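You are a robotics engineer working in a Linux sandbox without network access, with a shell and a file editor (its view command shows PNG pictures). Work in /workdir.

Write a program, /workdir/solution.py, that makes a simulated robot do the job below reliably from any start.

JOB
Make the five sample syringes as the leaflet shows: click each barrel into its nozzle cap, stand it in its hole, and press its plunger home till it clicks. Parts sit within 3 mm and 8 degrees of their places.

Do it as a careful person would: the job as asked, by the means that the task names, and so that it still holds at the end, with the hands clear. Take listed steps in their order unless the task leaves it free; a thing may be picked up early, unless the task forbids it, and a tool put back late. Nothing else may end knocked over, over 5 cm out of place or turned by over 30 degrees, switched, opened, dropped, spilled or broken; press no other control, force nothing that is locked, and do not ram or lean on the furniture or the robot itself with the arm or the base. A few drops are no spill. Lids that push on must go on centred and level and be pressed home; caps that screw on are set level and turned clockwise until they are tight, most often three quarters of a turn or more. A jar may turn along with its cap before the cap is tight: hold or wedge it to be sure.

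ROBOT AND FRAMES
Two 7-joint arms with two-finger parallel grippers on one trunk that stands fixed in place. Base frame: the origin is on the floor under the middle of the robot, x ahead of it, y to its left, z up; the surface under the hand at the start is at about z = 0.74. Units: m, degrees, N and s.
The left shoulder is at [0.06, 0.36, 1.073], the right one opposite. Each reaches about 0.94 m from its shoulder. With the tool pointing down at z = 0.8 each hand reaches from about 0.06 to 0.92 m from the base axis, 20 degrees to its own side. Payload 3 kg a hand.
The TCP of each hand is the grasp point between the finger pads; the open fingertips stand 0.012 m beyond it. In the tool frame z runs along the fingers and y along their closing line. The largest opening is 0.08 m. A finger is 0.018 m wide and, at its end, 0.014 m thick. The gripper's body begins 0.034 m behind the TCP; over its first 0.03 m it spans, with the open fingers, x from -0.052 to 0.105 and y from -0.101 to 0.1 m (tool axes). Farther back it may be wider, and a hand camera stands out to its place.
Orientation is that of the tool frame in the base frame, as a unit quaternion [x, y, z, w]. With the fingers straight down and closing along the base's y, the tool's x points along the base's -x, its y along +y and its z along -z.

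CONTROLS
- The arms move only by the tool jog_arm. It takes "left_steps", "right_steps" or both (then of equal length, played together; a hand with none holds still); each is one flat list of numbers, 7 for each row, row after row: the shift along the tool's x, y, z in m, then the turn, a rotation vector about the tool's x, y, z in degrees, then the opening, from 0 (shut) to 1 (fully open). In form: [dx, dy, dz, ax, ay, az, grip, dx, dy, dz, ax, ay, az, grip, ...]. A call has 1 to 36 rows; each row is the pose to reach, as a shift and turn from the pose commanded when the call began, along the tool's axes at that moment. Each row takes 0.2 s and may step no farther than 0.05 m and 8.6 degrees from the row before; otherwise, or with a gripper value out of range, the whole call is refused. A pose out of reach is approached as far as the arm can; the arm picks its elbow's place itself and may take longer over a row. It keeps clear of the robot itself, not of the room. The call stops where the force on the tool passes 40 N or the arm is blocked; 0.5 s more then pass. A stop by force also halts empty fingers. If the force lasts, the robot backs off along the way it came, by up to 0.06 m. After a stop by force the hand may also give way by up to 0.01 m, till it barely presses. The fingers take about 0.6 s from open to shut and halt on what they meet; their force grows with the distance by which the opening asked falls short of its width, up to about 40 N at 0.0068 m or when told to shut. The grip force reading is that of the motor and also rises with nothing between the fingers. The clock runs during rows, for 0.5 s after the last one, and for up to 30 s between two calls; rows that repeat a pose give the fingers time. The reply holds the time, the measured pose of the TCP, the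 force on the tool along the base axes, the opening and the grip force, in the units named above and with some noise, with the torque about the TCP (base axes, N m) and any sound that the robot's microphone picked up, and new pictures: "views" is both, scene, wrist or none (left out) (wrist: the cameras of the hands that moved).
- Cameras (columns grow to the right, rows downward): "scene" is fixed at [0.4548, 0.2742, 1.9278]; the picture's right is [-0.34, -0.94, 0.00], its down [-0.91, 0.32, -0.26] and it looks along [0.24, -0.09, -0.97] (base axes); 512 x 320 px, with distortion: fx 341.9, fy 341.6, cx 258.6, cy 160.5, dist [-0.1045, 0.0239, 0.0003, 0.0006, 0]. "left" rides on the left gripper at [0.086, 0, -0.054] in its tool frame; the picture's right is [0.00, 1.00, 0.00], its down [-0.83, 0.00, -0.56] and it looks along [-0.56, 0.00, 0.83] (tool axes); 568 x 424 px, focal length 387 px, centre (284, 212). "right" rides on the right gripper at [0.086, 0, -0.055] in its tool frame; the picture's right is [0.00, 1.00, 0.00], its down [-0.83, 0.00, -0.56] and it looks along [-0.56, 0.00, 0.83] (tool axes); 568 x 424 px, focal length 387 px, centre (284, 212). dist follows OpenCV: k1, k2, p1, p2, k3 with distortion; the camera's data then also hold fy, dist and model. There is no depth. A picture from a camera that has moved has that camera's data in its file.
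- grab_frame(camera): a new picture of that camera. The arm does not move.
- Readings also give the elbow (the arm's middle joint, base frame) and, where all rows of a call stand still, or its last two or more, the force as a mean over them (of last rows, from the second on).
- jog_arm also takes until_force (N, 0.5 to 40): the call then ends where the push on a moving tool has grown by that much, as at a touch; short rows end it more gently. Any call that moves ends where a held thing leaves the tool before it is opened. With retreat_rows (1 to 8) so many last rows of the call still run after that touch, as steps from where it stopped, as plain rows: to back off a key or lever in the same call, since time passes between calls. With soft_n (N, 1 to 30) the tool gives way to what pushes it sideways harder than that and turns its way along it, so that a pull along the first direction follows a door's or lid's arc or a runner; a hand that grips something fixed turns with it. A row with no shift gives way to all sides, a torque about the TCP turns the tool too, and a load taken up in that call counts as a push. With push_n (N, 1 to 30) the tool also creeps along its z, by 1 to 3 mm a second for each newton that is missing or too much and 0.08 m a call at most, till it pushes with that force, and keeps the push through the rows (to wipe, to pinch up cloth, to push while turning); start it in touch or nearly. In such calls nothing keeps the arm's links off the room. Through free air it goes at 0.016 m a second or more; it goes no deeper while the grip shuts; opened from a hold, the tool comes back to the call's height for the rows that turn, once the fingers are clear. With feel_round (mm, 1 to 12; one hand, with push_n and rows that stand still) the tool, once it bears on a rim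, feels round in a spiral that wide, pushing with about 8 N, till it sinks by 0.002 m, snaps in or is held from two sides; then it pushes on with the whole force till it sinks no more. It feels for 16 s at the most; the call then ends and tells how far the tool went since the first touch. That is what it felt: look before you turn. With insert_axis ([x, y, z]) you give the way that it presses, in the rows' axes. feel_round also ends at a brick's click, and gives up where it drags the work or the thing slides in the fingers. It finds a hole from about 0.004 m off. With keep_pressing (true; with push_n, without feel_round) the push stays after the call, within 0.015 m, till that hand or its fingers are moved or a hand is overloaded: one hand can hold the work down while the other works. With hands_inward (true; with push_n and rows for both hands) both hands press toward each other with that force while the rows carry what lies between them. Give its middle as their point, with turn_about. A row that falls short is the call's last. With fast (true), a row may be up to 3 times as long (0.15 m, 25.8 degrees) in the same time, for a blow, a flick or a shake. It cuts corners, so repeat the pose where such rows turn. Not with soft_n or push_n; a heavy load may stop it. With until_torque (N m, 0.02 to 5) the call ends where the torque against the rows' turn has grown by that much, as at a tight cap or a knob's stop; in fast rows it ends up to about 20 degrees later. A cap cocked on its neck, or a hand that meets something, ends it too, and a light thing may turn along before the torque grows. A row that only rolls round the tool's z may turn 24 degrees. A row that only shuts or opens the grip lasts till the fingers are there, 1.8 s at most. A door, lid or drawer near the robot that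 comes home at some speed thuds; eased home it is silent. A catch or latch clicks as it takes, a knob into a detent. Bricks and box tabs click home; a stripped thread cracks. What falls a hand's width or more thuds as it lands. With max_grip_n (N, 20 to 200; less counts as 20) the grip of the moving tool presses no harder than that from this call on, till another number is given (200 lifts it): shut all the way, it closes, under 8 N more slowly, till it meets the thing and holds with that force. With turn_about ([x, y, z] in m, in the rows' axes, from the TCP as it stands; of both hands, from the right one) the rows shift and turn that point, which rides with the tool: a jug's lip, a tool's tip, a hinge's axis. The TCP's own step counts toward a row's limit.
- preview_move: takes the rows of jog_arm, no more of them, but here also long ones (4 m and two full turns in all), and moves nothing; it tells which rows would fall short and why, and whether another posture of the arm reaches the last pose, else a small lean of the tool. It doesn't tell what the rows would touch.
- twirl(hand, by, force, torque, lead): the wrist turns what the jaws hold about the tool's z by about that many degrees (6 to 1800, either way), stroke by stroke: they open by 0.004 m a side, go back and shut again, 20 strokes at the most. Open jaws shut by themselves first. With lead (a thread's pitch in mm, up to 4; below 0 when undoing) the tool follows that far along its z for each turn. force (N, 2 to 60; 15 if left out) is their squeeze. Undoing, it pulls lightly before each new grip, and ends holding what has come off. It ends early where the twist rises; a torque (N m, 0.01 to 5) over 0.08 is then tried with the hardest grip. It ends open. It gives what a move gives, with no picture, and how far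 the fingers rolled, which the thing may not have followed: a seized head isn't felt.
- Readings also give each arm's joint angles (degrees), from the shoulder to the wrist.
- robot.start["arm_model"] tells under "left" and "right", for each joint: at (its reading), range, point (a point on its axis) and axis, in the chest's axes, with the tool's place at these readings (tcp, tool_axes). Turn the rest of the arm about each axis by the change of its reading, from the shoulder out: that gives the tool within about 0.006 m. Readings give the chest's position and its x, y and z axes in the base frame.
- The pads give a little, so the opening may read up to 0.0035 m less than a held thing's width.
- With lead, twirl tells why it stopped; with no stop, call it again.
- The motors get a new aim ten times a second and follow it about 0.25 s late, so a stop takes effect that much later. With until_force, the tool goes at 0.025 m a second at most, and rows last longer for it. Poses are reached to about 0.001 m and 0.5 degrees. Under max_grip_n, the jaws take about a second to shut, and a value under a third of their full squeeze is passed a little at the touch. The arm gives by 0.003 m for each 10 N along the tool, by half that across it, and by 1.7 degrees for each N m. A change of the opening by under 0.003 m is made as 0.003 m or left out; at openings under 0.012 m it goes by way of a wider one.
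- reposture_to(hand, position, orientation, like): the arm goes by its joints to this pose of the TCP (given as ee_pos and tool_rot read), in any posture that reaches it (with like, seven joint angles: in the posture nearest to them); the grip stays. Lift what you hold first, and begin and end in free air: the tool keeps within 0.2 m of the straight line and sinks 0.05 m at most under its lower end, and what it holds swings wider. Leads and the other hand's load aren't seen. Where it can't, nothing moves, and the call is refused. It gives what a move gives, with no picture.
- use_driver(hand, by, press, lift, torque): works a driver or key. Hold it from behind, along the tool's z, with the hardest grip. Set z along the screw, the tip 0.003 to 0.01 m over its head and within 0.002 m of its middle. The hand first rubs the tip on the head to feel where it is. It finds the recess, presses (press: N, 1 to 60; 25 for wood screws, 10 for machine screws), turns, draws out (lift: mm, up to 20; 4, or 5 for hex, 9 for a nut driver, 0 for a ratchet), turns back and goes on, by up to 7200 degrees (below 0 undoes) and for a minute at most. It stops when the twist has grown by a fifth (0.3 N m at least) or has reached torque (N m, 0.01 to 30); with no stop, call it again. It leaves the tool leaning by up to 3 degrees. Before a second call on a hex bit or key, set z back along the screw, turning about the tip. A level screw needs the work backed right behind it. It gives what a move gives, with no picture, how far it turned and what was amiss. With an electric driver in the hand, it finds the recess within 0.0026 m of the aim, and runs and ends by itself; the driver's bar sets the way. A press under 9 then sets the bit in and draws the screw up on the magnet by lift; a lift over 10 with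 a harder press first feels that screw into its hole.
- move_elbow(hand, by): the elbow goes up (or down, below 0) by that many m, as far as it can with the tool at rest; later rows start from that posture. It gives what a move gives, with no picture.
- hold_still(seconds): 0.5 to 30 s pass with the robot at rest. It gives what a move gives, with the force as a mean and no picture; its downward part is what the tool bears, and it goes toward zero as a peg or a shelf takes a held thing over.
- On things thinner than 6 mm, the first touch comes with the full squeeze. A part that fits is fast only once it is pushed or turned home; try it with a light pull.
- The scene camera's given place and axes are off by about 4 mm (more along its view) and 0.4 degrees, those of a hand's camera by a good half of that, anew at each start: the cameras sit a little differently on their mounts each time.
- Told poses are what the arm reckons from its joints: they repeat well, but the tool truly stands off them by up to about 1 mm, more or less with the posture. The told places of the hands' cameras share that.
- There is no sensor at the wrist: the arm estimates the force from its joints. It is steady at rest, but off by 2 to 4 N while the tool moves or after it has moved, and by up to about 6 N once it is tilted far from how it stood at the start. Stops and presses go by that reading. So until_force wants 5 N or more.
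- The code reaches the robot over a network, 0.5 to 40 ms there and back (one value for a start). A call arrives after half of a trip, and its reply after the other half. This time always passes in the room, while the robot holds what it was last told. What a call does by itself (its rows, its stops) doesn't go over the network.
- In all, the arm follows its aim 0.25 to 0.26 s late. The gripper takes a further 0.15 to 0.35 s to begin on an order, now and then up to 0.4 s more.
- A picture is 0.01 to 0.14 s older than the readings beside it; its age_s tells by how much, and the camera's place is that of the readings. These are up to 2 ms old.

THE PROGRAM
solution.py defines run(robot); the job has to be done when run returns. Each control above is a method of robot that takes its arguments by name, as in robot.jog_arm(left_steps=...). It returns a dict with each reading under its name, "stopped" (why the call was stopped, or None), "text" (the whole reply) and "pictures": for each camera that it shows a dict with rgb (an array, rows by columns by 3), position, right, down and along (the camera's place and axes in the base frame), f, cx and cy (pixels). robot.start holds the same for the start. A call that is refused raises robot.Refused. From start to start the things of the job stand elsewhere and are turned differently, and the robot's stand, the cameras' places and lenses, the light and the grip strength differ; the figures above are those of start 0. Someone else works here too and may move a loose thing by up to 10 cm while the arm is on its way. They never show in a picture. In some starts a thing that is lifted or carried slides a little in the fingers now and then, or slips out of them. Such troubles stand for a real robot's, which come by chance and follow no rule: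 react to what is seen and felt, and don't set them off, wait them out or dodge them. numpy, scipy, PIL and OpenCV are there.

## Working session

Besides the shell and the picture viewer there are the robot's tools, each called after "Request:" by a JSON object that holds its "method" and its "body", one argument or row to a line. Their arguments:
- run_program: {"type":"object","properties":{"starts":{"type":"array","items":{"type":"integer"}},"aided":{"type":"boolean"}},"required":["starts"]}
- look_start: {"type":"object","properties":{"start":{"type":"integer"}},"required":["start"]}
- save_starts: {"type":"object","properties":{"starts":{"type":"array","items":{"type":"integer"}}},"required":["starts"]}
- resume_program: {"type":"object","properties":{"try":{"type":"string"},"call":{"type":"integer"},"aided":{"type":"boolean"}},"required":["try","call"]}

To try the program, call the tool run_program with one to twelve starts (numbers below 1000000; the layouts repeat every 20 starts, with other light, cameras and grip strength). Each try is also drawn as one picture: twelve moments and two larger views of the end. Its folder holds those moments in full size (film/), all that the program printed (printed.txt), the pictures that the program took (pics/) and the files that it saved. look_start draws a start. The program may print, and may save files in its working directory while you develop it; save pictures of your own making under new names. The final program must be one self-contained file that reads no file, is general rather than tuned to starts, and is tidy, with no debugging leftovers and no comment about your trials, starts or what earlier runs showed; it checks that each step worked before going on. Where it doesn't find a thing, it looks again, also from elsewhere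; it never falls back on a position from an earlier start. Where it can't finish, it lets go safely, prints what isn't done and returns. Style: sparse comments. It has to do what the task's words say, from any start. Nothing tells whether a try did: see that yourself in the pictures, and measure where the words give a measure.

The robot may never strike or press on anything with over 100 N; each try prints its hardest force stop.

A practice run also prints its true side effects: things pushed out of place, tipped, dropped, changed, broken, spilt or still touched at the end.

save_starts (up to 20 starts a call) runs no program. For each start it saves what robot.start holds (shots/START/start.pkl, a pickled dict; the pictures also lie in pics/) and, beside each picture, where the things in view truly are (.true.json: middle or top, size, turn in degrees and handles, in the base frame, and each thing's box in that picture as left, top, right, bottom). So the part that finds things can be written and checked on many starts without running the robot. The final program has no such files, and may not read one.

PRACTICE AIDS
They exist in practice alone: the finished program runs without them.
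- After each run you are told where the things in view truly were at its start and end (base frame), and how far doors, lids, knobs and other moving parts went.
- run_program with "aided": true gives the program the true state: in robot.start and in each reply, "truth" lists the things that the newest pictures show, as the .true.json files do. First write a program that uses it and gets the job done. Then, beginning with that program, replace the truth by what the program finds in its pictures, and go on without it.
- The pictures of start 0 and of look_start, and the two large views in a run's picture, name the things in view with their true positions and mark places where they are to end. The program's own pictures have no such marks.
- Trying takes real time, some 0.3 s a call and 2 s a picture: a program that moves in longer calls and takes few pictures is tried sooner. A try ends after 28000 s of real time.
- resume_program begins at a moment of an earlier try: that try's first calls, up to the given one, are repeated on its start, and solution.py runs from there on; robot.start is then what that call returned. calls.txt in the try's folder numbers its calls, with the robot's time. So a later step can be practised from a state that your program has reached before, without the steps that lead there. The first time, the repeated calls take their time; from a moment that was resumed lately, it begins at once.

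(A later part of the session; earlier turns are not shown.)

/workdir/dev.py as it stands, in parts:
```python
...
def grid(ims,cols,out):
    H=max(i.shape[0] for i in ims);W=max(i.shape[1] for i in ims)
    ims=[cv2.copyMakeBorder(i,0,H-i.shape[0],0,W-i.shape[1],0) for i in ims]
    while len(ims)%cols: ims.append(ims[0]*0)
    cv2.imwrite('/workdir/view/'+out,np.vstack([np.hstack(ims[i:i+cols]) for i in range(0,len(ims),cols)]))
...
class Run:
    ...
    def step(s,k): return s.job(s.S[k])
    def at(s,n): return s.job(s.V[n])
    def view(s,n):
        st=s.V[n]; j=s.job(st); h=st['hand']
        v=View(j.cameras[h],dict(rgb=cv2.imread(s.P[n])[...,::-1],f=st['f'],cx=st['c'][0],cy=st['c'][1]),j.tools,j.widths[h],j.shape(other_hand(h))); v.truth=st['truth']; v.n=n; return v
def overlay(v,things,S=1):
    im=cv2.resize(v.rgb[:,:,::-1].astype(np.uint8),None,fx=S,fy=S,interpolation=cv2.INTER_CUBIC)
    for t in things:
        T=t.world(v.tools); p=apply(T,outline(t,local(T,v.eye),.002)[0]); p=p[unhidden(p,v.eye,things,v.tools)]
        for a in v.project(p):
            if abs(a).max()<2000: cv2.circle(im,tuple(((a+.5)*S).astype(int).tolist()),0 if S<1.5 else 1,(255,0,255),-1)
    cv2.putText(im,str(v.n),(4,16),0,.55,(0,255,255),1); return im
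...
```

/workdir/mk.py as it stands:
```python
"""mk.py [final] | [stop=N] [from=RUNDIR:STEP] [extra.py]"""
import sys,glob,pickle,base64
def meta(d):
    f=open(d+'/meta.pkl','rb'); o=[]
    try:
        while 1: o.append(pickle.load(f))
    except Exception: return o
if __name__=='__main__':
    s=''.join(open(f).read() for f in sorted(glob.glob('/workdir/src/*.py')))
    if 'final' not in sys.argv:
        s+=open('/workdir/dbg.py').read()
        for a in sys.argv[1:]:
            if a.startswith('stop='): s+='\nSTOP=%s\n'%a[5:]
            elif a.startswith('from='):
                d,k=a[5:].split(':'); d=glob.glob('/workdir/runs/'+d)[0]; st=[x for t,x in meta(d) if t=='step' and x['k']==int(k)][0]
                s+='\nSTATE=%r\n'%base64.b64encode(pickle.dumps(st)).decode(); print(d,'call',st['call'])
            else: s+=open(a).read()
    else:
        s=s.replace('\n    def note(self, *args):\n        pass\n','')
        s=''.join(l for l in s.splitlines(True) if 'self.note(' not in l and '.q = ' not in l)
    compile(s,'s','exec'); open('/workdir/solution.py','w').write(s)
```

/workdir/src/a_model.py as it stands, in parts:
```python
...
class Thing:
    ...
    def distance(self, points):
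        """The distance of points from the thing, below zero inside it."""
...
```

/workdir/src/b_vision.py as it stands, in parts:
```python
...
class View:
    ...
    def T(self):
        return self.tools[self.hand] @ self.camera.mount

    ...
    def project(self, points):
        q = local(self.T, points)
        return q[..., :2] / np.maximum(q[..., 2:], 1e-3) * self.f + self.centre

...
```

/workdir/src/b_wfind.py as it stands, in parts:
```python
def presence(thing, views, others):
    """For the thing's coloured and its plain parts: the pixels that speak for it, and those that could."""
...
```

```bash
cd /workdir && export OMP_NUM_THREADS=1 && timeout 500 python tplan.py 3 12 > view/plan_after.txt 2>&1; diff view/plan_before.txt view/plan_after.txt | cut -c1-400 | head -20
```

```text
1c1
< 3 35s b0:L-98/14(1)>0.60,0.50 b0:L55(0) b2:L90(1)>0.63,0.49 b2:L45(0) b4:L-90(0)>0.84,0.48 b4:L55(1) b1:L37(0) b3:L-90(0)>0.73,0.64 b3:L45(0) p2:L20(0) p4:R20(0) p0:R35(0) p1:R35(0) p3:R20(0)
---
> 3 29s b0:L-98/14(1)>0.60,0.50 b0:L55(0) b2:L90(1)>0.63,0.49 b2:L45(0) b4:L-90(0)>0.84,0.48 b4:L55(1) b1:L37(0) b3:L-90(0)>0.73,0.64 b3:L45(0) p2:L20(0) p4:R20(0) p0:R35(0) p1:R35(0) p3:R20(0)
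```

Request:
{"method": "run_program", "body": {
  "starts": [609,700,701,704,708,713,714,715,717,702,706,711]
}}

```text
start 609: the program ran to its end; ended at 1215 s after 780 calls; force stops 0; side effects: none; picture: runs/023_start609/film.png
truly, at the start (base frame, m): nozzle cap middle [0.739, -0.06, 0.753], turned 129.0 degrees; nozzle cap middle [0.74, 0.13, 0.753], turned -68.0 degrees; nozzle cap middle [0.609, 0.162, 0.753], turned -120.0 degrees; nozzle cap middle [0.713, -0.021, 0.753], turned 81.0 degrees; nozzle cap middle [0.838, -0.075, 0.753], turned -119.0 degrees; five millilitre barrel middle [0.81, 0.534, 0.749], turned -93.0 degrees; plunger middle [0.648, -0.273, 0.779], turned 48.0 degrees; ten millilitre barrel middle [0.83, 0.39, 0.751], turned 160.0 degrees; plunger middle [0.724, -0.439, 0.8], turned -91.0 degrees; twenty millilitre barrel middle [0.824, 0.233, 0.753], turned 117.0 degrees; plunger middle [0.916, -0.37, 0.795], turned 91.0 degrees; thirty millilitre barrel middle [0.612, 0.358, 0.755], turned -114.0 degrees; plunger middle [0.704, -0.18, 0.799], turned 129.0 degrees; sixty millilitre barrel middle [0.651, 0.482, 0.757], turned -66.0 degrees; plunger middle [0.807, -0.216, 0.808], turned 63.0 degrees; plunger holder middle [0.725, -0.331, 0.757], turned -91.0 degrees
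truly, at the end (base frame, m): nozzle cap middle [0.78, 0.108, 0.757], turned 59.0 degrees; nozzle cap middle [0.779, 0.054, 0.757], turned -81.0 degrees; nozzle cap middle [0.78, 0.0, 0.757], turned -53.0 degrees; nozzle cap middle [0.78, -0.054, 0.757], turned 43.0 degrees; nozzle cap middle [0.78, -0.108, 0.757], turned -153.0 degrees; five millilitre barrel middle [0.78, 0.108, 0.797], turned -173.0 degrees; plunger middle [0.78, 0.108, 0.812], turned -13.0 degrees; ten millilitre barrel middle [0.78, 0.054, 0.81], turned -140.0 degrees; plunger middle [0.78, 0.054, 0.825], turned -27.0 degrees; twenty millilitre barrel middle [0.78, 0.0, 0.813], turned -155.0 degrees; plunger middle [0.78, 0.0, 0.828], turned 131.0 degrees; thirty millilitre barrel middle [0.78, -0.054, 0.817], turned -153.0 degrees; plunger middle [0.78, -0.054, 0.832], turned -164.0 degrees; sixty millilitre barrel middle [0.78, -0.108, 0.826], turned -148.0 degrees; plunger middle [0.78, -0.108, 0.841], turned 19.0 degrees
Trying again: the left arm has no clear way.
All five syringes are made.
steps 40 calls 774 pics 125 clock 1214.9 cpu 178

start 700: the program ran to its end; ended at 1266 s after 783 calls; force stops 0; side effects: none; picture: runs/023_start700/film.png
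truly, at the start (base frame, m): nozzle cap middle [0.841, 0.318, 0.753], turned -96.0 degrees; nozzle cap middle [0.879, 0.041, 0.753], turned 27.0 degrees; nozzle cap middle [0.592, 0.132, 0.753], turned 88.0 degrees; nozzle cap middle [0.668, 0.371, 0.753], turned 27.0 degrees; nozzle cap middle [0.71, -0.102, 0.753], turned -105.0 degrees; five millilitre barrel middle [0.716, 0.069, 0.749], turned -3.0 degrees; plunger middle [0.715, -0.141, 0.779], turned -133.0 degrees; ten millilitre barrel middle [0.653, 0.678, 0.751], turned 54.0 degrees; plunger middle [0.812, -0.274, 0.8], turned -108.0 degrees; twenty millilitre barrel middle [0.865, 0.469, 0.753], turned -158.0 degrees; plunger middle [0.606, -0.224, 0.795], turned 99.0 degrees; thirty millilitre barrel middle [0.62, 0.473, 0.755], turned -124.0 degrees; plunger middle [0.793, -0.363, 0.799], turned -126.0 degrees; sixty millilitre barrel middle [0.672, 0.616, 0.757], turned -114.0 degrees; plunger middle [0.724, -0.016, 0.808], turned 155.0 degrees; plunger holder middle [0.846, -0.171, 0.757], turned -108.0 degrees
truly, at the end (base frame, m): nozzle cap middle [0.78, 0.208, 0.757], turned -95.0 degrees; nozzle cap middle [0.78, 0.154, 0.757], turned -10.0 degrees; nozzle cap middle [0.78, 0.1, 0.757], turned 169.0 degrees; nozzle cap middle [0.78, 0.046, 0.757], turned 60.0 degrees; nozzle cap middle [0.78, -0.008, 0.757], turned -95.0 degrees; five millilitre barrel middle [0.78, 0.208, 0.797], turned -114.0 degrees; plunger middle [0.78, 0.208, 0.812], turned 141.0 degrees; ten millilitre barrel middle [0.78, 0.154, 0.81], turned -151.0 degrees; plunger middle [0.78, 0.154, 0.825], turned -16.0 degrees; twenty millilitre barrel middle [0.78, 0.1, 0.813], turned -170.0 degrees; plunger middle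 [0.78, 0.1, 0.828], turned 85.0 degrees; thirty millilitre barrel middle [0.78, 0.046, 0.817], turned -96.0 degrees; plunger middle [0.78, 0.046, 0.832], turned -111.0 degrees; sixty millilitre barrel middle [0.78, -0.008, 0.826], turned -80.0 degrees; plunger middle [0.78, -0.008, 0.841], turned 143.0 degrees
All five syringes are made.
steps 39 calls 783 pics 126 clock 1265.6 cpu 193

start 701: the program ran to its end; ended at 1183 s after 753 calls; force stops 0; side effects: none; picture: runs/023_start701/film.png
truly, at the start (base frame, m): nozzle cap middle [0.631, 0.442, 0.753], turned 113.0 degrees; nozzle cap middle [0.596, 0.048, 0.753], turned -117.0 degrees; nozzle cap middle [0.601, 0.335, 0.753], turned 153.0 degrees; nozzle cap middle [0.853, 0.406, 0.753], turned 73.0 degrees; nozzle cap middle [0.672, -0.073, 0.753], turned -137.0 degrees; five millilitre barrel middle [0.772, 0.643, 0.749], turned 2.0 degrees; plunger middle [0.744, 0.047, 0.779], turned 0.0 degrees; ten millilitre barrel middle [0.602, 0.386, 0.751], turned -81.0 degrees; plunger middle [0.763, -0.321, 0.8], turned -98.0 degrees; twenty millilitre barrel middle [0.609, 0.279, 0.753], turned -86.0 degrees; plunger middle [0.67, -0.32, 0.795], turned 26.0 degrees; thirty millilitre barrel middle [0.651, 0.636, 0.755], turned 58.0 degrees; plunger middle [0.646, -0.204, 0.799], turned 106.0 degrees; sixty millilitre barrel middle [0.783, 0.289, 0.757], turned 116.0 degrees; plunger middle [0.759, -0.427, 0.808], turned -158.0 degrees; barrel holder middle [0.73, 0.435, 0.758], turned -90.0 degrees
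truly, at the end (base frame, m): nozzle cap middle [0.78, 0.208, 0.757], turned 123.0 degrees; nozzle cap middle [0.78, 0.154, 0.757], turned -103.0 degrees; nozzle cap middle [0.78, 0.1, 0.757], turned -169.0 degrees; nozzle cap middle [0.78, 0.046, 0.757], turned 36.0 degrees; nozzle cap middle [0.78, -0.008, 0.757], turned -75.0 degrees; five millilitre barrel middle [0.78, 0.208, 0.797], turned -176.0 degrees; plunger middle [0.78, 0.208, 0.812], turned -71.0 degrees; ten millilitre barrel middle [0.78, 0.154, 0.81], turned -137.0 degrees; plunger middle [0.78, 0.154, 0.825], turned -32.0 degrees; twenty millilitre barrel middle [0.78, 0.1, 0.813], turned -136.0 degrees; plunger middle [0.78, 0.1, 0.828], turned 59.0 degrees; thirty millilitre barrel middle [0.78, 0.046, 0.817], turned -163.0 degrees; plunger middle [0.78, 0.046, 0.832], turned 92.0 degrees; sixty millilitre barrel middle [0.78, -0.008, 0.826], turned -104.0 degrees; plunger middle [0.78, -0.008, 0.841], turned -120.0 degrees
All five syringes are made.
steps 37 calls 753 pics 126 clock 1183.1 cpu 165

start 704: the program ran to its end; ended at 1252 s after 793 calls; force stops 0; side effects: none; picture: runs/023_start704/film.png
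truly, at the start (base frame, m): nozzle cap middle [0.564, -0.174, 0.753], turned 66.0 degrees; nozzle cap middle [0.671, 0.078, 0.753], turned -66.0 degrees; nozzle cap middle [0.808, -0.033, 0.753], turned 68.0 degrees; nozzle cap middle [0.679, 0.306, 0.753], turned -131.0 degrees; nozzle cap middle [0.677, 0.124, 0.753], turned -179.0 degrees; five millilitre barrel middle [0.885, 0.423, 0.749], turned 171.0 degrees; plunger middle [0.81, -0.14, 0.779], turned 55.0 degrees; ten millilitre barrel middle [0.55, 0.183, 0.751], turned 155.0 degrees; plunger middle [0.68, -0.443, 0.8], turned -90.0 degrees; twenty millilitre barrel middle [0.64, 0.157, 0.753], turned -110.0 degrees; plunger middle [0.616, -0.427, 0.795], turned 83.0 degrees; thirty millilitre barrel middle [0.63, 0.51, 0.755], turned 8.0 degrees; plunger middle [0.599, -0.245, 0.799], turned -176.0 degrees; sixty millilitre barrel middle [0.678, 0.276, 0.757], turned -130.0 degrees; plunger middle [0.675, -0.068, 0.808], turned 106.0 degrees; plunger holder middle [0.68, -0.335, 0.757], turned -90.0 degrees
truly, at the end (base frame, m): nozzle cap middle [0.73, 0.108, 0.757], turned 6.0 degrees; nozzle cap middle [0.73, 0.054, 0.757], turned -24.0 degrees; nozzle cap middle [0.73, 0.0, 0.757], turned 68.0 degrees; nozzle cap middle [0.73, -0.054, 0.757], turned -108.0 degrees; nozzle cap middle [0.73, -0.108, 0.757], turned -144.0 degrees; five millilitre barrel middle [0.73, 0.108, 0.797], turned -13.0 degrees; plunger middle [0.73, 0.108, 0.812], turned 2.0 degrees; ten millilitre barrel middle [0.73, 0.054, 0.81], turned -132.0 degrees; plunger middle [0.73, 0.054, 0.825], turned 32.0 degrees; twenty millilitre barrel middle [0.73, 0.0, 0.813], turned 50.0 degrees; plunger middle [0.73, 0.0, 0.828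], turned -176.0 degrees; thirty millilitre barrel middle [0.73, -0.054, 0.817], turned -163.0 degrees; plunger middle [0.73, -0.054, 0.832], turned 124.0 degrees; sixty millilitre barrel middle [0.73, -0.108, 0.826], turned 167.0 degrees; plunger middle [0.73, -0.108, 0.841], turned 152.0 degrees; plunger holder middle [0.68, -0.335, 0.757], turned -90.0 degrees
All five syringes are made.
steps 41 calls 793 pics 127 clock 1251.8 cpu 194

start 708: the program ran to its end; ended at 1171 s after 746 calls; force stops 0; side effects: none; picture: runs/023_start708/film.png
truly, at the start (base frame, m): nozzle cap middle [0.776, 0.394, 0.753], turned 112.0 degrees; nozzle cap middle [0.595, -0.02, 0.753], turned 11.0 degrees; nozzle cap middle [0.591, 0.32, 0.753], turned -115.0 degrees; five millilitre barrel middle [0.762, 0.675, 0.749], turned -57.0 degrees; plunger middle [0.776, 0.222, 0.779], turned -75.0 degrees; ten millilitre barrel middle [0.575, 0.561, 0.751], turned 84.0 degrees; plunger middle [0.68, -0.293, 0.8], turned -90.0 degrees; twenty millilitre barrel middle [0.673, 0.271, 0.753], turned 170.0 degrees; plunger middle [0.774, -0.116, 0.795], turned 135.0 degrees; thirty millilitre barrel middle [0.572, 0.433, 0.755], turned -132.0 degrees; plunger middle [0.576, -0.225, 0.799], turned 28.0 degrees; sixty millilitre barrel middle [0.657, 0.692, 0.757], turned -48.0 degrees; plunger middle [0.587, -0.089, 0.808], turned -29.0 degrees; plunger holder middle [0.68, -0.185, 0.757], turned -90.0 degrees; cap holder middle [0.6, 0.15, 0.749], turned -90.0 degrees; barrel holder middle [0.68, 0.485, 0.758], turned -90.0 degrees
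truly, at the end (base frame, m): nozzle cap middle [0.73, 0.258, 0.757], turned -53.0 degrees; nozzle cap middle [0.73, 0.204, 0.757], turned 161.0 degrees; nozzle cap middle [0.73, 0.15, 0.757], turned 147.0 degrees; nozzle cap middle [0.73, 0.096, 0.757], turned 164.0 degrees; nozzle cap middle [0.73, 0.042, 0.757], turned -56.0 degrees; five millilitre barrel middle [0.73, 0.258, 0.797], turned -172.0 degrees; plunger middle [0.73, 0.258, 0.812], turned 142.0 degrees; ten millilitre barrel middle [0.73, 0.204, 0.81], turned -152.0 degrees; plunger middle [0.73, 0.204, 0.825], turned -167.0 degrees; twenty millilitre barrel middle [0.73, 0.15, 0.813], turned 161.0 degrees; plunger middle [0.73, 0.15, 0.828], turned 153.0 degrees; thirty millilitre barrel middle [0.73, 0.096, 0.817], turned -45.0 degrees; plunger middle [0.73, 0.096, 0.832], turned -2.0 degrees; sixty millilitre barrel middle [0.73, 0.042, 0.826], turned -150.0 degrees; plunger middle [0.73, 0.042, 0.841], turned -15.0 degrees; barrel holder middle [0.68, 0.485, 0.758], turned -90.0 degrees
All five syringes are made.
steps 37 calls 746 pics 119 clock 1171.3 cpu 176

start 713: the program ran to its end; ended at 1340 s after 843 calls; force stops 0; side effects: none; picture: runs/023_start713/film.png
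truly, at the start (base frame, m): nozzle cap middle [0.847, 0.261, 0.753], turned 21.0 degrees; nozzle cap middle [0.658, -0.043, 0.753], turned -103.0 degrees; nozzle cap middle [0.586, 0.113, 0.753], turned 97.0 degrees; nozzle cap middle [0.605, 0.076, 0.753], turned -107.0 degrees; nozzle cap middle [0.645, 0.318, 0.753], turned 96.0 degrees; five millilitre barrel middle [0.724, 0.135, 0.749], turned 162.0 degrees; plunger middle [0.614, -0.034, 0.779], turned 165.0 degrees; ten millilitre barrel middle [0.624, 0.442, 0.751], turned -138.0 degrees; plunger middle [0.715, -0.258, 0.8], turned -90.0 degrees; twenty millilitre barrel middle [0.635, 0.502, 0.753], turned -157.0 degrees; plunger middle [0.825, 0.084, 0.795], turned -49.0 degrees; thirty millilitre barrel middle [0.811, 0.527, 0.755], turned -38.0 degrees; plunger middle [0.836, -0.342, 0.799], turned 96.0 degrees; sixty millilitre barrel middle [0.746, 0.683, 0.757], turned 41.0 degrees; plunger middle [0.863, -0.252, 0.808], turned -115.0 degrees; cap holder middle [0.65, 0.15, 0.749], turned -90.0 degrees
truly, at the end (base frame, m): nozzle cap middle [0.78, 0.258, 0.757], turned 6.0 degrees; nozzle cap middle [0.78, 0.204, 0.757], turned 180.0 degrees; nozzle cap middle [0.78, 0.15, 0.757], turned 157.0 degrees; nozzle cap middle [0.78, 0.096, 0.757], turned -50.0 degrees; nozzle cap middle [0.78, 0.042, 0.757], turned 147.0 degrees; five millilitre barrel middle [0.78, 0.258, 0.797], turned 150.0 degrees; plunger middle [0.78, 0.258, 0.812], turned 125.0 degrees; ten millilitre barrel middle [0.78, 0.204, 0.81], turned -143.0 degrees; plunger middle [0.78, 0.204, 0.825], turned -127.0 degrees; twenty millilitre barrel middle [0.78, 0.15, 0.813], turned -162.0 degrees; plunger middle [0.78, 0.15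, 0.828], turned -54.0 degrees; thirty millilitre barrel middle [0.78, 0.096, 0.817], turned -153.0 degrees; plunger middle [0.78, 0.096, 0.832], turned 133.0 degrees; sixty millilitre barrel middle [0.78, 0.042, 0.826], turned -148.0 degrees; plunger middle [0.78, 0.042, 0.841], turned -42.0 degrees
All five syringes are made.
steps 42 calls 842 pics 139 clock 1340.2 cpu 204

start 714: the program ran to its end; ended at 1268 s after 796 calls; force stops 0; side effects: none; picture: runs/023_start714/film.png
truly, at the start (base frame, m): nozzle cap middle [0.723, 0.154, 0.753], turned 15.0 degrees; nozzle cap middle [0.709, 0.037, 0.753], turned 40.0 degrees; nozzle cap middle [0.593, 0.42, 0.753], turned -47.0 degrees; nozzle cap middle [0.71, 0.259, 0.753], turned -89.0 degrees; nozzle cap middle [0.581, 0.073, 0.753], turned 132.0 degrees; five millilitre barrel middle [0.649, 0.477, 0.749], turned 51.0 degrees; plunger middle [0.698, -0.209, 0.779], turned 79.0 degrees; ten millilitre barrel middle [0.687, 0.579, 0.751], turned -69.0 degrees; plunger middle [0.864, -0.345, 0.8], turned -64.0 degrees; twenty millilitre barrel middle [0.834, 0.531, 0.753], turned -156.0 degrees; plunger middle [0.661, -0.082, 0.795], turned -173.0 degrees; thirty millilitre barrel middle [0.664, 0.371, 0.755], turned -173.0 degrees; plunger middle [0.714, -0.424, 0.799], turned 4.0 degrees; sixty millilitre barrel middle [0.631, 0.535, 0.758], turned -120.0 degrees; plunger middle [0.627, -0.305, 0.808], turned -43.0 degrees; plunger holder middle [0.817, -0.248, 0.757], turned -64.0 degrees
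truly, at the end (base frame, m): nozzle cap middle [0.78, 0.208, 0.757], turned -16.0 degrees; nozzle cap middle [0.78, 0.154, 0.757], turned 64.0 degrees; nozzle cap middle [0.78, 0.1, 0.757], turned 0.0 degrees; nozzle cap middle [0.78, 0.046, 0.757], turned 11.0 degrees; nozzle cap middle [0.78, -0.008, 0.757], turned -178.0 degrees; five millilitre barrel middle [0.78, 0.208, 0.797], turned -156.0 degrees; plunger middle [0.78, 0.208, 0.812], turned 72.0 degrees; ten millilitre barrel middle [0.78, 0.154, 0.81], turned -119.0 degrees; plunger middle [0.78, 0.154, 0.825], turned -14.0 degrees; twenty millilitre barrel middle [0.78, 0.1, 0.813], turned -164.0 degrees; plunger middle [0.78, 0.1, 0.828], turned 151.0 degrees; thirty millilitre barrel middle [0.78, 0.046, 0.817], turned -74.0 degrees; plunger middle [0.78, 0.046, 0.832], turned 0.0 degrees; sixty millilitre barrel middle [0.78, -0.008, 0.826], turned 157.0 degrees; plunger middle [0.78, -0.008, 0.841], turned -96.0 degrees
All five syringes are made.
steps 41 calls 796 pics 126 clock 1267.6 cpu 184

start 715: the program ran to its end; ended at 1119 s after 716 calls; force stops 0; side effects: none; picture: runs/023_start715/film.png
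truly, at the start (base frame, m): nozzle cap middle [0.628, 0.046, 0.753], turned 52.0 degrees; nozzle cap middle [0.721, 0.011, 0.753], turned -97.0 degrees; nozzle cap middle [0.588, -0.242, 0.753], turned 64.0 degrees; nozzle cap middle [0.605, 0.108, 0.753], turned 23.0 degrees; nozzle cap middle [0.713, -0.052, 0.753], turned 20.0 degrees; five millilitre barrel middle [0.625, 0.189, 0.749], turned -40.0 degrees; plunger middle [0.683, -0.352, 0.779], turned -98.0 degrees; ten millilitre barrel middle [0.699, 0.236, 0.751], turned 5.0 degrees; plunger middle [0.797, -0.564, 0.8], turned -110.0 degrees; twenty millilitre barrel middle [0.816, 0.379, 0.753], turned 23.0 degrees; plunger middle [0.64, -0.625, 0.795], turned 138.0 degrees; thirty millilitre barrel middle [0.751, 0.101, 0.755], turned -98.0 degrees; plunger middle [0.902, -0.21, 0.799], turned -85.0 degrees; sixty millilitre barrel middle [0.665, 0.43, 0.757], turned 135.0 degrees; plunger middle [0.715, -0.296, 0.808], turned 17.0 degrees; cap holder middle [0.65, -0.1, 0.749], turned -90.0 degrees
truly, at the end (base frame, m): nozzle cap middle [0.78, 0.008, 0.757], turned 87.0 degrees; nozzle cap middle [0.78, -0.046, 0.757], turned -61.0 degrees; nozzle cap middle [0.78, -0.1, 0.757], turned 40.0 degrees; nozzle cap middle [0.78, -0.154, 0.757], turned -50.0 degrees; nozzle cap middle [0.78, -0.208, 0.757], turned 20.0 degrees; five millilitre barrel middle [0.78, 0.008, 0.797], turned -149.0 degrees; plunger middle [0.78, 0.008, 0.812], turned -141.0 degrees; ten millilitre barrel middle [0.78, -0.046, 0.81], turned -139.0 degrees; plunger middle [0.78, -0.046, 0.825], turned -35.0 degrees; twenty millilitre barrel middle [0.78, -0.1, 0.813], turned -138.0 degrees; plunger middle [0.78, -0.1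, 0.828], turned 112.0 degrees; thirty millilitre barrel middle [0.78, -0.154, 0.817], turned 4.0 degrees; plunger middle [0.78, -0.154, 0.832], turned -43.0 degrees; sixty millilitre barrel middle [0.78, -0.208, 0.826], turned -138.0 degrees; plunger middle [0.78, -0.208, 0.841], turned -55.0 degrees
All five syringes are made.
steps 33 calls 716 pics 119 clock 1118.7 cpu 158

start 717: the program ran to its end; ended at 1233 s after 763 calls; force stops 0; side effects: none; picture: runs/023_start717/film.png
truly, at the start (base frame, m): nozzle cap middle [0.54, 0.013, 0.753], turned -177.0 degrees; nozzle cap middle [0.603, 0.146, 0.753], turned -99.0 degrees; nozzle cap middle [0.676, -0.103, 0.753], turned 123.0 degrees; nozzle cap middle [0.672, -0.023, 0.753], turned 175.0 degrees; nozzle cap middle [0.541, -0.034, 0.753], turned -31.0 degrees; five millilitre barrel middle [0.792, 0.324, 0.749], turned 0.0 degrees; plunger middle [0.558, -0.452, 0.779], turned -32.0 degrees; ten millilitre barrel middle [0.839, 0.206, 0.751], turned 164.0 degrees; plunger middle [0.726, -0.52, 0.8], turned -97.0 degrees; twenty millilitre barrel middle [0.894, 0.256, 0.753], turned 35.0 degrees; plunger middle [0.587, -0.349, 0.795], turned -28.0 degrees; thirty millilitre barrel middle [0.575, 0.321, 0.755], turned -54.0 degrees; plunger middle [0.561, -0.288, 0.799], turned -178.0 degrees; sixty millilitre barrel middle [0.574, 0.461, 0.757], turned 157.0 degrees; plunger middle [0.777, -0.162, 0.808], turned 55.0 degrees; barrel holder middle [0.68, 0.285, 0.758], turned -90.0 degrees
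truly, at the end (base frame, m): nozzle cap middle [0.73, 0.058, 0.757], turned -166.0 degrees; nozzle cap middle [0.73, 0.004, 0.757], turned -61.0 degrees; nozzle cap middle [0.73, -0.05, 0.757], turned 157.0 degrees; nozzle cap middle [0.73, -0.104, 0.757], turned 102.0 degrees; nozzle cap middle [0.73, -0.158, 0.757], turned 65.0 degrees; five millilitre barrel middle [0.73, 0.058, 0.797], turned -176.0 degrees; plunger middle [0.73, 0.058, 0.812], turned -96.0 degrees; ten millilitre barrel middle [0.73, 0.004, 0.81], turned -137.0 degrees; plunger middle [0.73, 0.004, 0.825], turned 2.0 degrees; twenty millilitre barrel middle [0.73, -0.05, 0.813], turned 42.0 degrees; plunger middle [0.73, -0.05, 0.828], turned -98.0 degrees; thirty millilitre barrel middle [0.73, -0.104, 0.817], turned -164.0 degrees; plunger middle [0.73, -0.104, 0.832], turned -172.0 degrees; sixty millilitre barrel middle [0.73, -0.158, 0.826], turned -126.0 degrees; plunger middle [0.73, -0.158, 0.841], turned 163.0 degrees
Trying again: the fingers did not close on the 20 ml barrel.
All five syringes are made.
steps 38 calls 763 pics 125 clock 1232.6 cpu 188

start 702: the program ran to its end; ended at 1220 s after 766 calls; force stops 0; side effects: none; picture: runs/023_start702/film.png
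truly, at the start (base frame, m): nozzle cap middle [0.589, -0.114, 0.753], turned -22.0 degrees; nozzle cap middle [0.607, -0.151, 0.753], turned -84.0 degrees; nozzle cap middle [0.851, 0.012, 0.753], turned 44.0 degrees; nozzle cap middle [0.801, 0.124, 0.753], turned -119.0 degrees; nozzle cap middle [0.784, 0.003, 0.753], turned -163.0 degrees; five millilitre barrel middle [0.886, 0.472, 0.749], turned 118.0 degrees; plunger middle [0.654, -0.118, 0.779], turned -47.0 degrees; ten millilitre barrel middle [0.577, 0.264, 0.751], turned 7.0 degrees; plunger middle [0.752, -0.365, 0.8], turned -94.0 degrees; twenty millilitre barrel middle [0.673, 0.082, 0.753], turned 165.0 degrees; plunger middle [0.649, -0.241, 0.795], turned -56.0 degrees; thirty millilitre barrel middle [0.649, 0.15, 0.759], turned -166.0 degrees; plunger middle [0.642, -0.496, 0.799], turned 5.0 degrees; sixty millilitre barrel middle [0.807, 0.333, 0.757], turned 38.0 degrees; plunger middle [0.52, -0.155, 0.808], turned -74.0 degrees; cap holder middle [0.6, 0.05, 0.749], turned -90.0 degrees
truly, at the end (base frame, m): nozzle cap middle [0.73, 0.158, 0.757], turned -13.0 degrees; nozzle cap middle [0.73, 0.104, 0.757], turned -22.0 degrees; nozzle cap middle [0.73, 0.05, 0.757], turned 53.0 degrees; nozzle cap middle [0.73, -0.004, 0.757], turned -117.0 degrees; nozzle cap middle [0.73, -0.058, 0.757], turned -113.0 degrees; five millilitre barrel middle [0.73, 0.158, 0.797], turned -164.0 degrees; plunger middle [0.73, 0.158, 0.812], turned -86.0 degrees; ten millilitre barrel middle [0.73, 0.104, 0.81], turned -149.0 degrees; plunger middle [0.73, 0.104, 0.825], turned -135.0 degrees; twenty millilitre barrel middle [0.73, 0.05, 0.813], turned -140.0 degrees; plunger middle [0.73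, 0.05, 0.828], turned -123.0 degrees; thirty millilitre barrel middle [0.73, -0.004, 0.817], turned 127.0 degrees; plunger middle [0.73, -0.004, 0.832], turned -65.0 degrees; sixty millilitre barrel middle [0.73, -0.058, 0.826], turned -145.0 degrees; plunger middle [0.73, -0.058, 0.841], turned 171.0 degrees; barrel holder middle [0.68, 0.385, 0.758], turned -90.0 degrees
All five syringes are made.
steps 38 calls 766 pics 125 clock 1219.8 cpu 184

start 706: the program ran to its end; ended at 1166 s after 725 calls; force stops 0; side effects: none; picture: runs/023_start706/film.png
truly, at the start (base frame, m): nozzle cap middle [0.659, -0.1, 0.753], turned -72.0 degrees; nozzle cap middle [0.562, -0.238, 0.753], turned 156.0 degrees; nozzle cap middle [0.664, 0.116, 0.753], turned -34.0 degrees; nozzle cap middle [0.625, -0.175, 0.753], turned -21.0 degrees; nozzle cap middle [0.742, 0.231, 0.753], turned -85.0 degrees; five millilitre barrel middle [0.613, 0.238, 0.749], turned 138.0 degrees; plunger middle [0.851, -0.202, 0.779], turned 48.0 degrees; ten millilitre barrel middle [0.568, 0.332, 0.751], turned -3.0 degrees; plunger middle [0.69, -0.423, 0.8], turned -88.0 degrees; twenty millilitre barrel middle [0.812, 0.215, 0.753], turned 180.0 degrees; plunger middle [0.85, -0.48, 0.795], turned -60.0 degrees; thirty millilitre barrel middle [0.71, 0.526, 0.755], turned 125.0 degrees; plunger middle [0.567, -0.484, 0.799], turned 38.0 degrees; sixty millilitre barrel middle [0.678, 0.004, 0.758], turned -178.0 degrees; plunger middle [0.577, -0.313, 0.808], turned -49.0 degrees; plunger holder middle [0.686, -0.315, 0.757], turned -88.0 degrees
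truly, at the end (base frame, m): nozzle cap middle [0.73, 0.108, 0.757], turned -141.0 degrees; nozzle cap middle [0.73, 0.054, 0.757], turned -179.0 degrees; nozzle cap middle [0.73, 0.0, 0.757], turned 22.0 degrees; nozzle cap middle [0.73, -0.054, 0.757], turned -56.0 degrees; nozzle cap middle [0.73, -0.108, 0.757], turned -48.0 degrees; five millilitre barrel middle [0.73, 0.108, 0.797], turned -170.0 degrees; plunger middle [0.73, 0.108, 0.812], turned 85.0 degrees; ten millilitre barrel middle [0.73, 0.054, 0.81], turned -138.0 degrees; plunger middle [0.73, 0.054, 0.825], turned -123.0 degrees; twenty millilitre barrel middle [0.73, 0.0, 0.813], turned -141.0 degrees; plunger middle [0.73, 0.0, 0.828], turned -6.0 degrees; thirty millilitre barrel middle [0.73, -0.054, 0.817], turned -162.0 degrees; plunger middle [0.73, -0.054, 0.832], turned -7.0 degrees; sixty millilitre barrel middle [0.73, -0.108, 0.826], turned 24.0 degrees; plunger middle [0.73, -0.108, 0.841], turned -141.0 degrees; barrel holder middle [0.68, 0.335, 0.758], turned -90.0 degrees
All five syringes are made.
steps 37 calls 725 pics 115 clock 1165.6 cpu 176

start 711: the program ran to its end; ended at 1428 s after 886 calls; force stops 0; side effects: none; picture: runs/023_start711/film.png
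truly, at the start (base frame, m): nozzle cap middle [0.616, 0.348, 0.753], turned -115.0 degrees; nozzle cap middle [0.53, 0.221, 0.753], turned 78.0 degrees; nozzle cap middle [0.682, 0.023, 0.753], turned 56.0 degrees; nozzle cap middle [0.725, 0.34, 0.748], turned 178.0 degrees; nozzle cap middle [0.64, 0.013, 0.753], turned -4.0 degrees; five millilitre barrel middle [0.57, 0.35, 0.749], turned 7.0 degrees; plunger middle [0.642, -0.414, 0.779], turned 77.0 degrees; ten millilitre barrel middle [0.587, 0.395, 0.751], turned 69.0 degrees; plunger middle [0.668, -0.299, 0.8], turned -70.0 degrees; twenty millilitre barrel middle [0.787, 0.152, 0.753], turned -158.0 degrees; plunger middle [0.68, 0.135, 0.795], turned -7.0 degrees; thirty millilitre barrel middle [0.802, 0.569, 0.755], turned 167.0 degrees; plunger middle [0.82, -0.389, 0.799], turned 138.0 degrees; sixty millilitre barrel middle [0.768, 0.426, 0.757], turned 173.0 degrees; plunger middle [0.841, -0.187, 0.808], turned -130.0 degrees; cap holder middle [0.6, 0.15, 0.749], turned -90.0 degrees
truly, at the end (base frame, m): nozzle cap middle [0.73, 0.258, 0.757], turned -108.0 degrees; nozzle cap middle [0.73, 0.204, 0.757], turned 162.0 degrees; nozzle cap middle [0.73, 0.15, 0.757], turned 2.0 degrees; nozzle cap middle [0.73, 0.096, 0.757], turned 157.0 degrees; nozzle cap middle [0.73, 0.042, 0.757], turned 79.0 degrees; five millilitre barrel middle [0.73, 0.258, 0.797], turned 166.0 degrees; plunger middle [0.73, 0.258, 0.812], turned 91.0 degrees; ten millilitre barrel middle [0.73, 0.204, 0.81], turned 61.0 degrees; plunger middle [0.73, 0.203, 0.825], turned -136.0 degrees; twenty millilitre barrel middle [0.73, 0.15, 0.813], turned 156.0 degrees; plunger middle [0.73, 0.15, 0.828], turned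 -71.0 degrees; thirty millilitre barrel middle [0.73, 0.096, 0.817], turned 131.0 degrees; plunger middle [0.73, 0.096, 0.832], turned -128.0 degrees; sixty millilitre barrel middle [0.73, 0.042, 0.826], turned -74.0 degrees; plunger middle [0.73, 0.042, 0.841], turned -133.0 degrees; barrel holder middle [0.68, 0.485, 0.758], turned -90.0 degrees
Trying again: something is not where it should be.
Trying again: the 30 ml cap slipped out of the fingers.
All five syringes are made.
steps 47 calls 886 pics 145 clock 1427.6 cpu 244
```

```bash
cd /workdir; grep -B16 -A8 "SETBACK" runs/023_start609/log.txt | cut -c1-250; echo ======; grep -B16 -A3 "SETBACK" runs/023_start717/log.txt | cut -c1-170;  echo ======; grep -B14 -A2 "SETBACK" runs/023_start711/log.txt | cut -c1-170; cat runs/023_*/log.txt | grep " sharp" | sort -k2 -n | head -5
```

```text
      c263 rep l [670.1 546.6 803.1] F [2.2, 0.4, -1.8] w 0.0799   
      pic 52 left
      c266 jog l [670.3 546.6 803.2] F [2.1, 0.3, -1.8] w 0.0499   
      c267 jog l [670.2 547.2 770.2] F [0.2, -0.2, -1.5] w 0.0499 8  
      c268 jog l [670.6 546.8 762.2] F [2.6, -0.4, -0.8] w 0.0499 8  
      c269 jog l [670.4 546.8 762.1] F [2.4, -0.3, -0.6] w 0.0295   
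      c270 jog l [670.5 546.6 790.2] F [2.0, -0.5, -3.9] w 0.0295   
STEP 11 call 270 clock 435.9 cpu 89 held 60 ml barrel
      c271 rep l [670.3 546.3 829.8] F [4.1, -2.1, -2.4] w 0.0295   
   REFUSED reposture_to it found no way there; nothing moved
   REFUSED reposture_to it found no way there; nothing moved
   REFUSED reposture_to it found no way there; nothing moved
      c272 rep l [670.1 546.4 869.4] F [1.7, -1.6, -1.4] w 0.0295   
   REFUSED reposture_to it found no way there; nothing moved
   REFUSED reposture_to it found no way there; nothing moved
   REFUSED reposture_to it found no way there; nothing moved
  SETBACK the left arm has no clear way
STEP 12 call 272 clock 444.4 cpu 98 held 60 ml barrel
      c273 rep l [836.7 -72.5 939.4] F [1.1, 1.7, -2.7] w 0.0295   
      pic 53 left
  hold 60 ml barrel q 0.86 foot [ 1.836  0.665 -0.691] ang 0.2 y -0.3
      c276 jog l [837.7 -74.2 902.8] F [-0.5, -1.0, -1.5] w 0.0295 8  
      c277 jog l [837.6 -74.4 895.7] F [1.5, -0.8, -1.6] w 0.0295 8  
      pic 54 left
      c280 rep r [ 839.5 -231.2  928.7] F [-1.9, 0.7, 1.8] w 0.0799   
======
STEP 0 call 58 clock 81.0 cpu 37 held None
  plan 2.0 20 ml barrel left -130 [0.894 0.256 0.753] [0.747 0.44 ]
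      c59 rep r [ 419.8 -419.6 1100.2] F [-0.1, 0.6, 0.5] w 0.0801   
      c60 rep l [870.  246.5 912.8] F [0.5, 2.3, -2.0] w 0.0801   
      pic 18 left
      c63 rep l [908.6 236.7 852.3] F [-0.6, 0.3, -1.2] w 0.0801   
      pic 19 left
      c66 jog l [908.6 236.5 852.3] F [-0.5, 0.2, -1.3] w 0.0381   
      c67 jog l [908.  236.3 812. ] F [-0.7, 1.7, -0.3] w 0.0381 8  
      c68 jog l [908.  235.9 772.8] F [-0.3, 1.9, -0.3] w 0.0381 8  
      c69 jog l [908.5 236.  765.8] F [-1.2, 0.9, -0.3] w 0.0381 8  
      c70 jog l [908.5 236.7 760.6] F [-2.1, 2.9, 5.6] w 0.0381 8  
      c71 jog l [908.4 236.7 760.6] F [-2.3, 1.5, -0.1] w 0.0451   
      c72 jog l [908.2 236.5 771.7] F [0.2, 1.4, -2.3] w 0.0451   
      c73 jog l [908.2 236.4 811.6] F [0.0, 0.7, -2.4] w 0.0451   
      c74 jog l [908.2 236.2 812. ] F [-0.4, 0.2, -2.2] w 0.0801   
  SETBACK the fingers did not close on the 20 ml barrel
STEP 1 call 74 clock 143.7 cpu 54 held None
  plan 1.9 20 ml barrel left 106 [0.894 0.256 0.753] [0.747 0.44 ]
      c75 rep l [880.6 279.3 912.7] F [-1.0, 1.5, -0.7] w 0.0801   
======
      c351 jog l [729.5 263.9 884.2] F [-0.4, -2.6, -0.4] w 0.0135   
      c352 jog l [729.4 263.8 880.3] F [-0.7, -2.3, -0.6] w 0.0135   
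  aligned [-0.193  0.287  1.879] [0.168 0.081]
      c353 jog l [729.4 263.7 839.8] F [-1.4, -1.2, -0.4] w 0.0135 11  
      c354 jog l [729.2 263.4 832.4] F [-1.3, -1.6, 0.2] w 0.0135 11  
      c355 jog l [729.3 263.2 824.7] F [-1.3, -1.8, 0.6] w 0.0135 11  
  inserted 5 ml barrel -0.0001 0.005
      c356 jog l [729.3 263.2 824.8] F [-1.3, -1.9, 0.7] w 0.0535   
      c357 jog l [729.1 263.2 839.8] F [-1.0, -2.1, -2.6] w 0.0535   
      c358 jog l [728.7 263.5 877.9] F [-0.1, -1.1, -2.4] w 0.0535   
      c359 jog l [728.7 263.4 878. ] F [-0.1, -1.2, -2.1] w 0.0795   
      c360 rep r [557.2 196.3 954.6] F [0.3, -0.2, -0.3] w 0.0799   
      pic 65 right
  standing ('5 ml barrel', '', array([-0.125,  0.033, -0.26 ]))
  SETBACK something is not where it should be
STEP 15 call 362 clock 612.7 cpu 148 held None
      c363 rep r [ 420.1 -419.9 1099.7] F [1.6, 1.4, -0.1] w 0.0799   
--
      c482 rep l [699.  417.  852.8] F [-1.0, -1.1, -0.4] w 0.0799   
      pic 89 left
      c485 rep l [724.8 342.9 848.6] F [-0.3, -0.3, -0.7] w 0.0799   
      pic 90 left
      c488 jog l [724.9 342.8 848.7] F [-0.1, -0.1, -0.3] w 0.035   
      c489 jog l [724.9 342.7 808.7] F [-0.3, -1.1, -1.4] w 0.035 8  
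      c490 jog l [724.9 342.4 768.3] F [0.1, -1.0, 0.0] w 0.035 8  
      c491 jog l [725.3 342.6 756.6] F [0.1, -0.8, 0.1] w 0.035 8  
      c492 jog l [725.3 342.7 756.6] F [0.2, -0.9, -0.2] w 0.0145   
      c493 jog l [725.2 343.  771.2] F [-1.1, -1.3, -2.3] w 0.0145   
      c494 jog l [724.9 341.9 846.8] F [0.6, 0.0, -1.3] w 0.0145   
STEP 22 call 494 clock 824.3 cpu 183 held 30 ml cap
      c495 rep l [694.9 512.8 837.6] F [1.7, -2.1, -0.3] w 0.0145   
      c496 rep l [617.2 692.3 838.2] F [1.5, 0.2, -0.8] w 0.0   stopped (left hand): the held thing left the tool; the commanded pose is now the measured one
  SETBACK the 30 ml cap slipped out of the fingers
STEP 23 call 496 clock 829.8 cpu 184 held None
      c497 rep l [ 596.1  640.3 1048.4] F [1.4, 0.5, -1.3] w 0.0   
  sharp 11.9461 [ 0.  19.3  2.3]
  sharp 12.8302 [ 0.   7.7 11.7]
  sharp 14.3108 [8.8 4.2 3.5]
  sharp 14.5394 [9.9 1.3]
  sharp 17.4146 [ 0.  23.4  5.1]
```

```bash
cd /workdir && export OMP_NUM_THREADS=1 && cat > t9.py <<'E'
from dev import *
R=Run('023_start711'); a,b,c=R.step(14),R.step(15),R.step(16)
for t in b.scene.missing:
    print(t,a.by[str(t)].place,a.by[str(t)].T[:3,2],c.by[str(t)].place,c.by[str(t)].T[:3,2])
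    j=R.at(65); v=R.view(65); p=j.by[str(t)]; print(presence(p,[v],j.scene.known),p.distance(v.eye),v.project(p.place))
grid([overlay(R.view(65),R.at(65).scene.known,2)],1,'a.png')
E
python t9.py
```

```text
10 ml barrel [0.588 0.395 0.751] [ 0.796 -0.603  0.056] [0.594 0.405 0.751] [ 0.86  -0.508  0.056]
[[ 127.354 1302.482]
 [ 353.117 2431.3  ]] 0.31239767702782184 [544.391  60.047]
```

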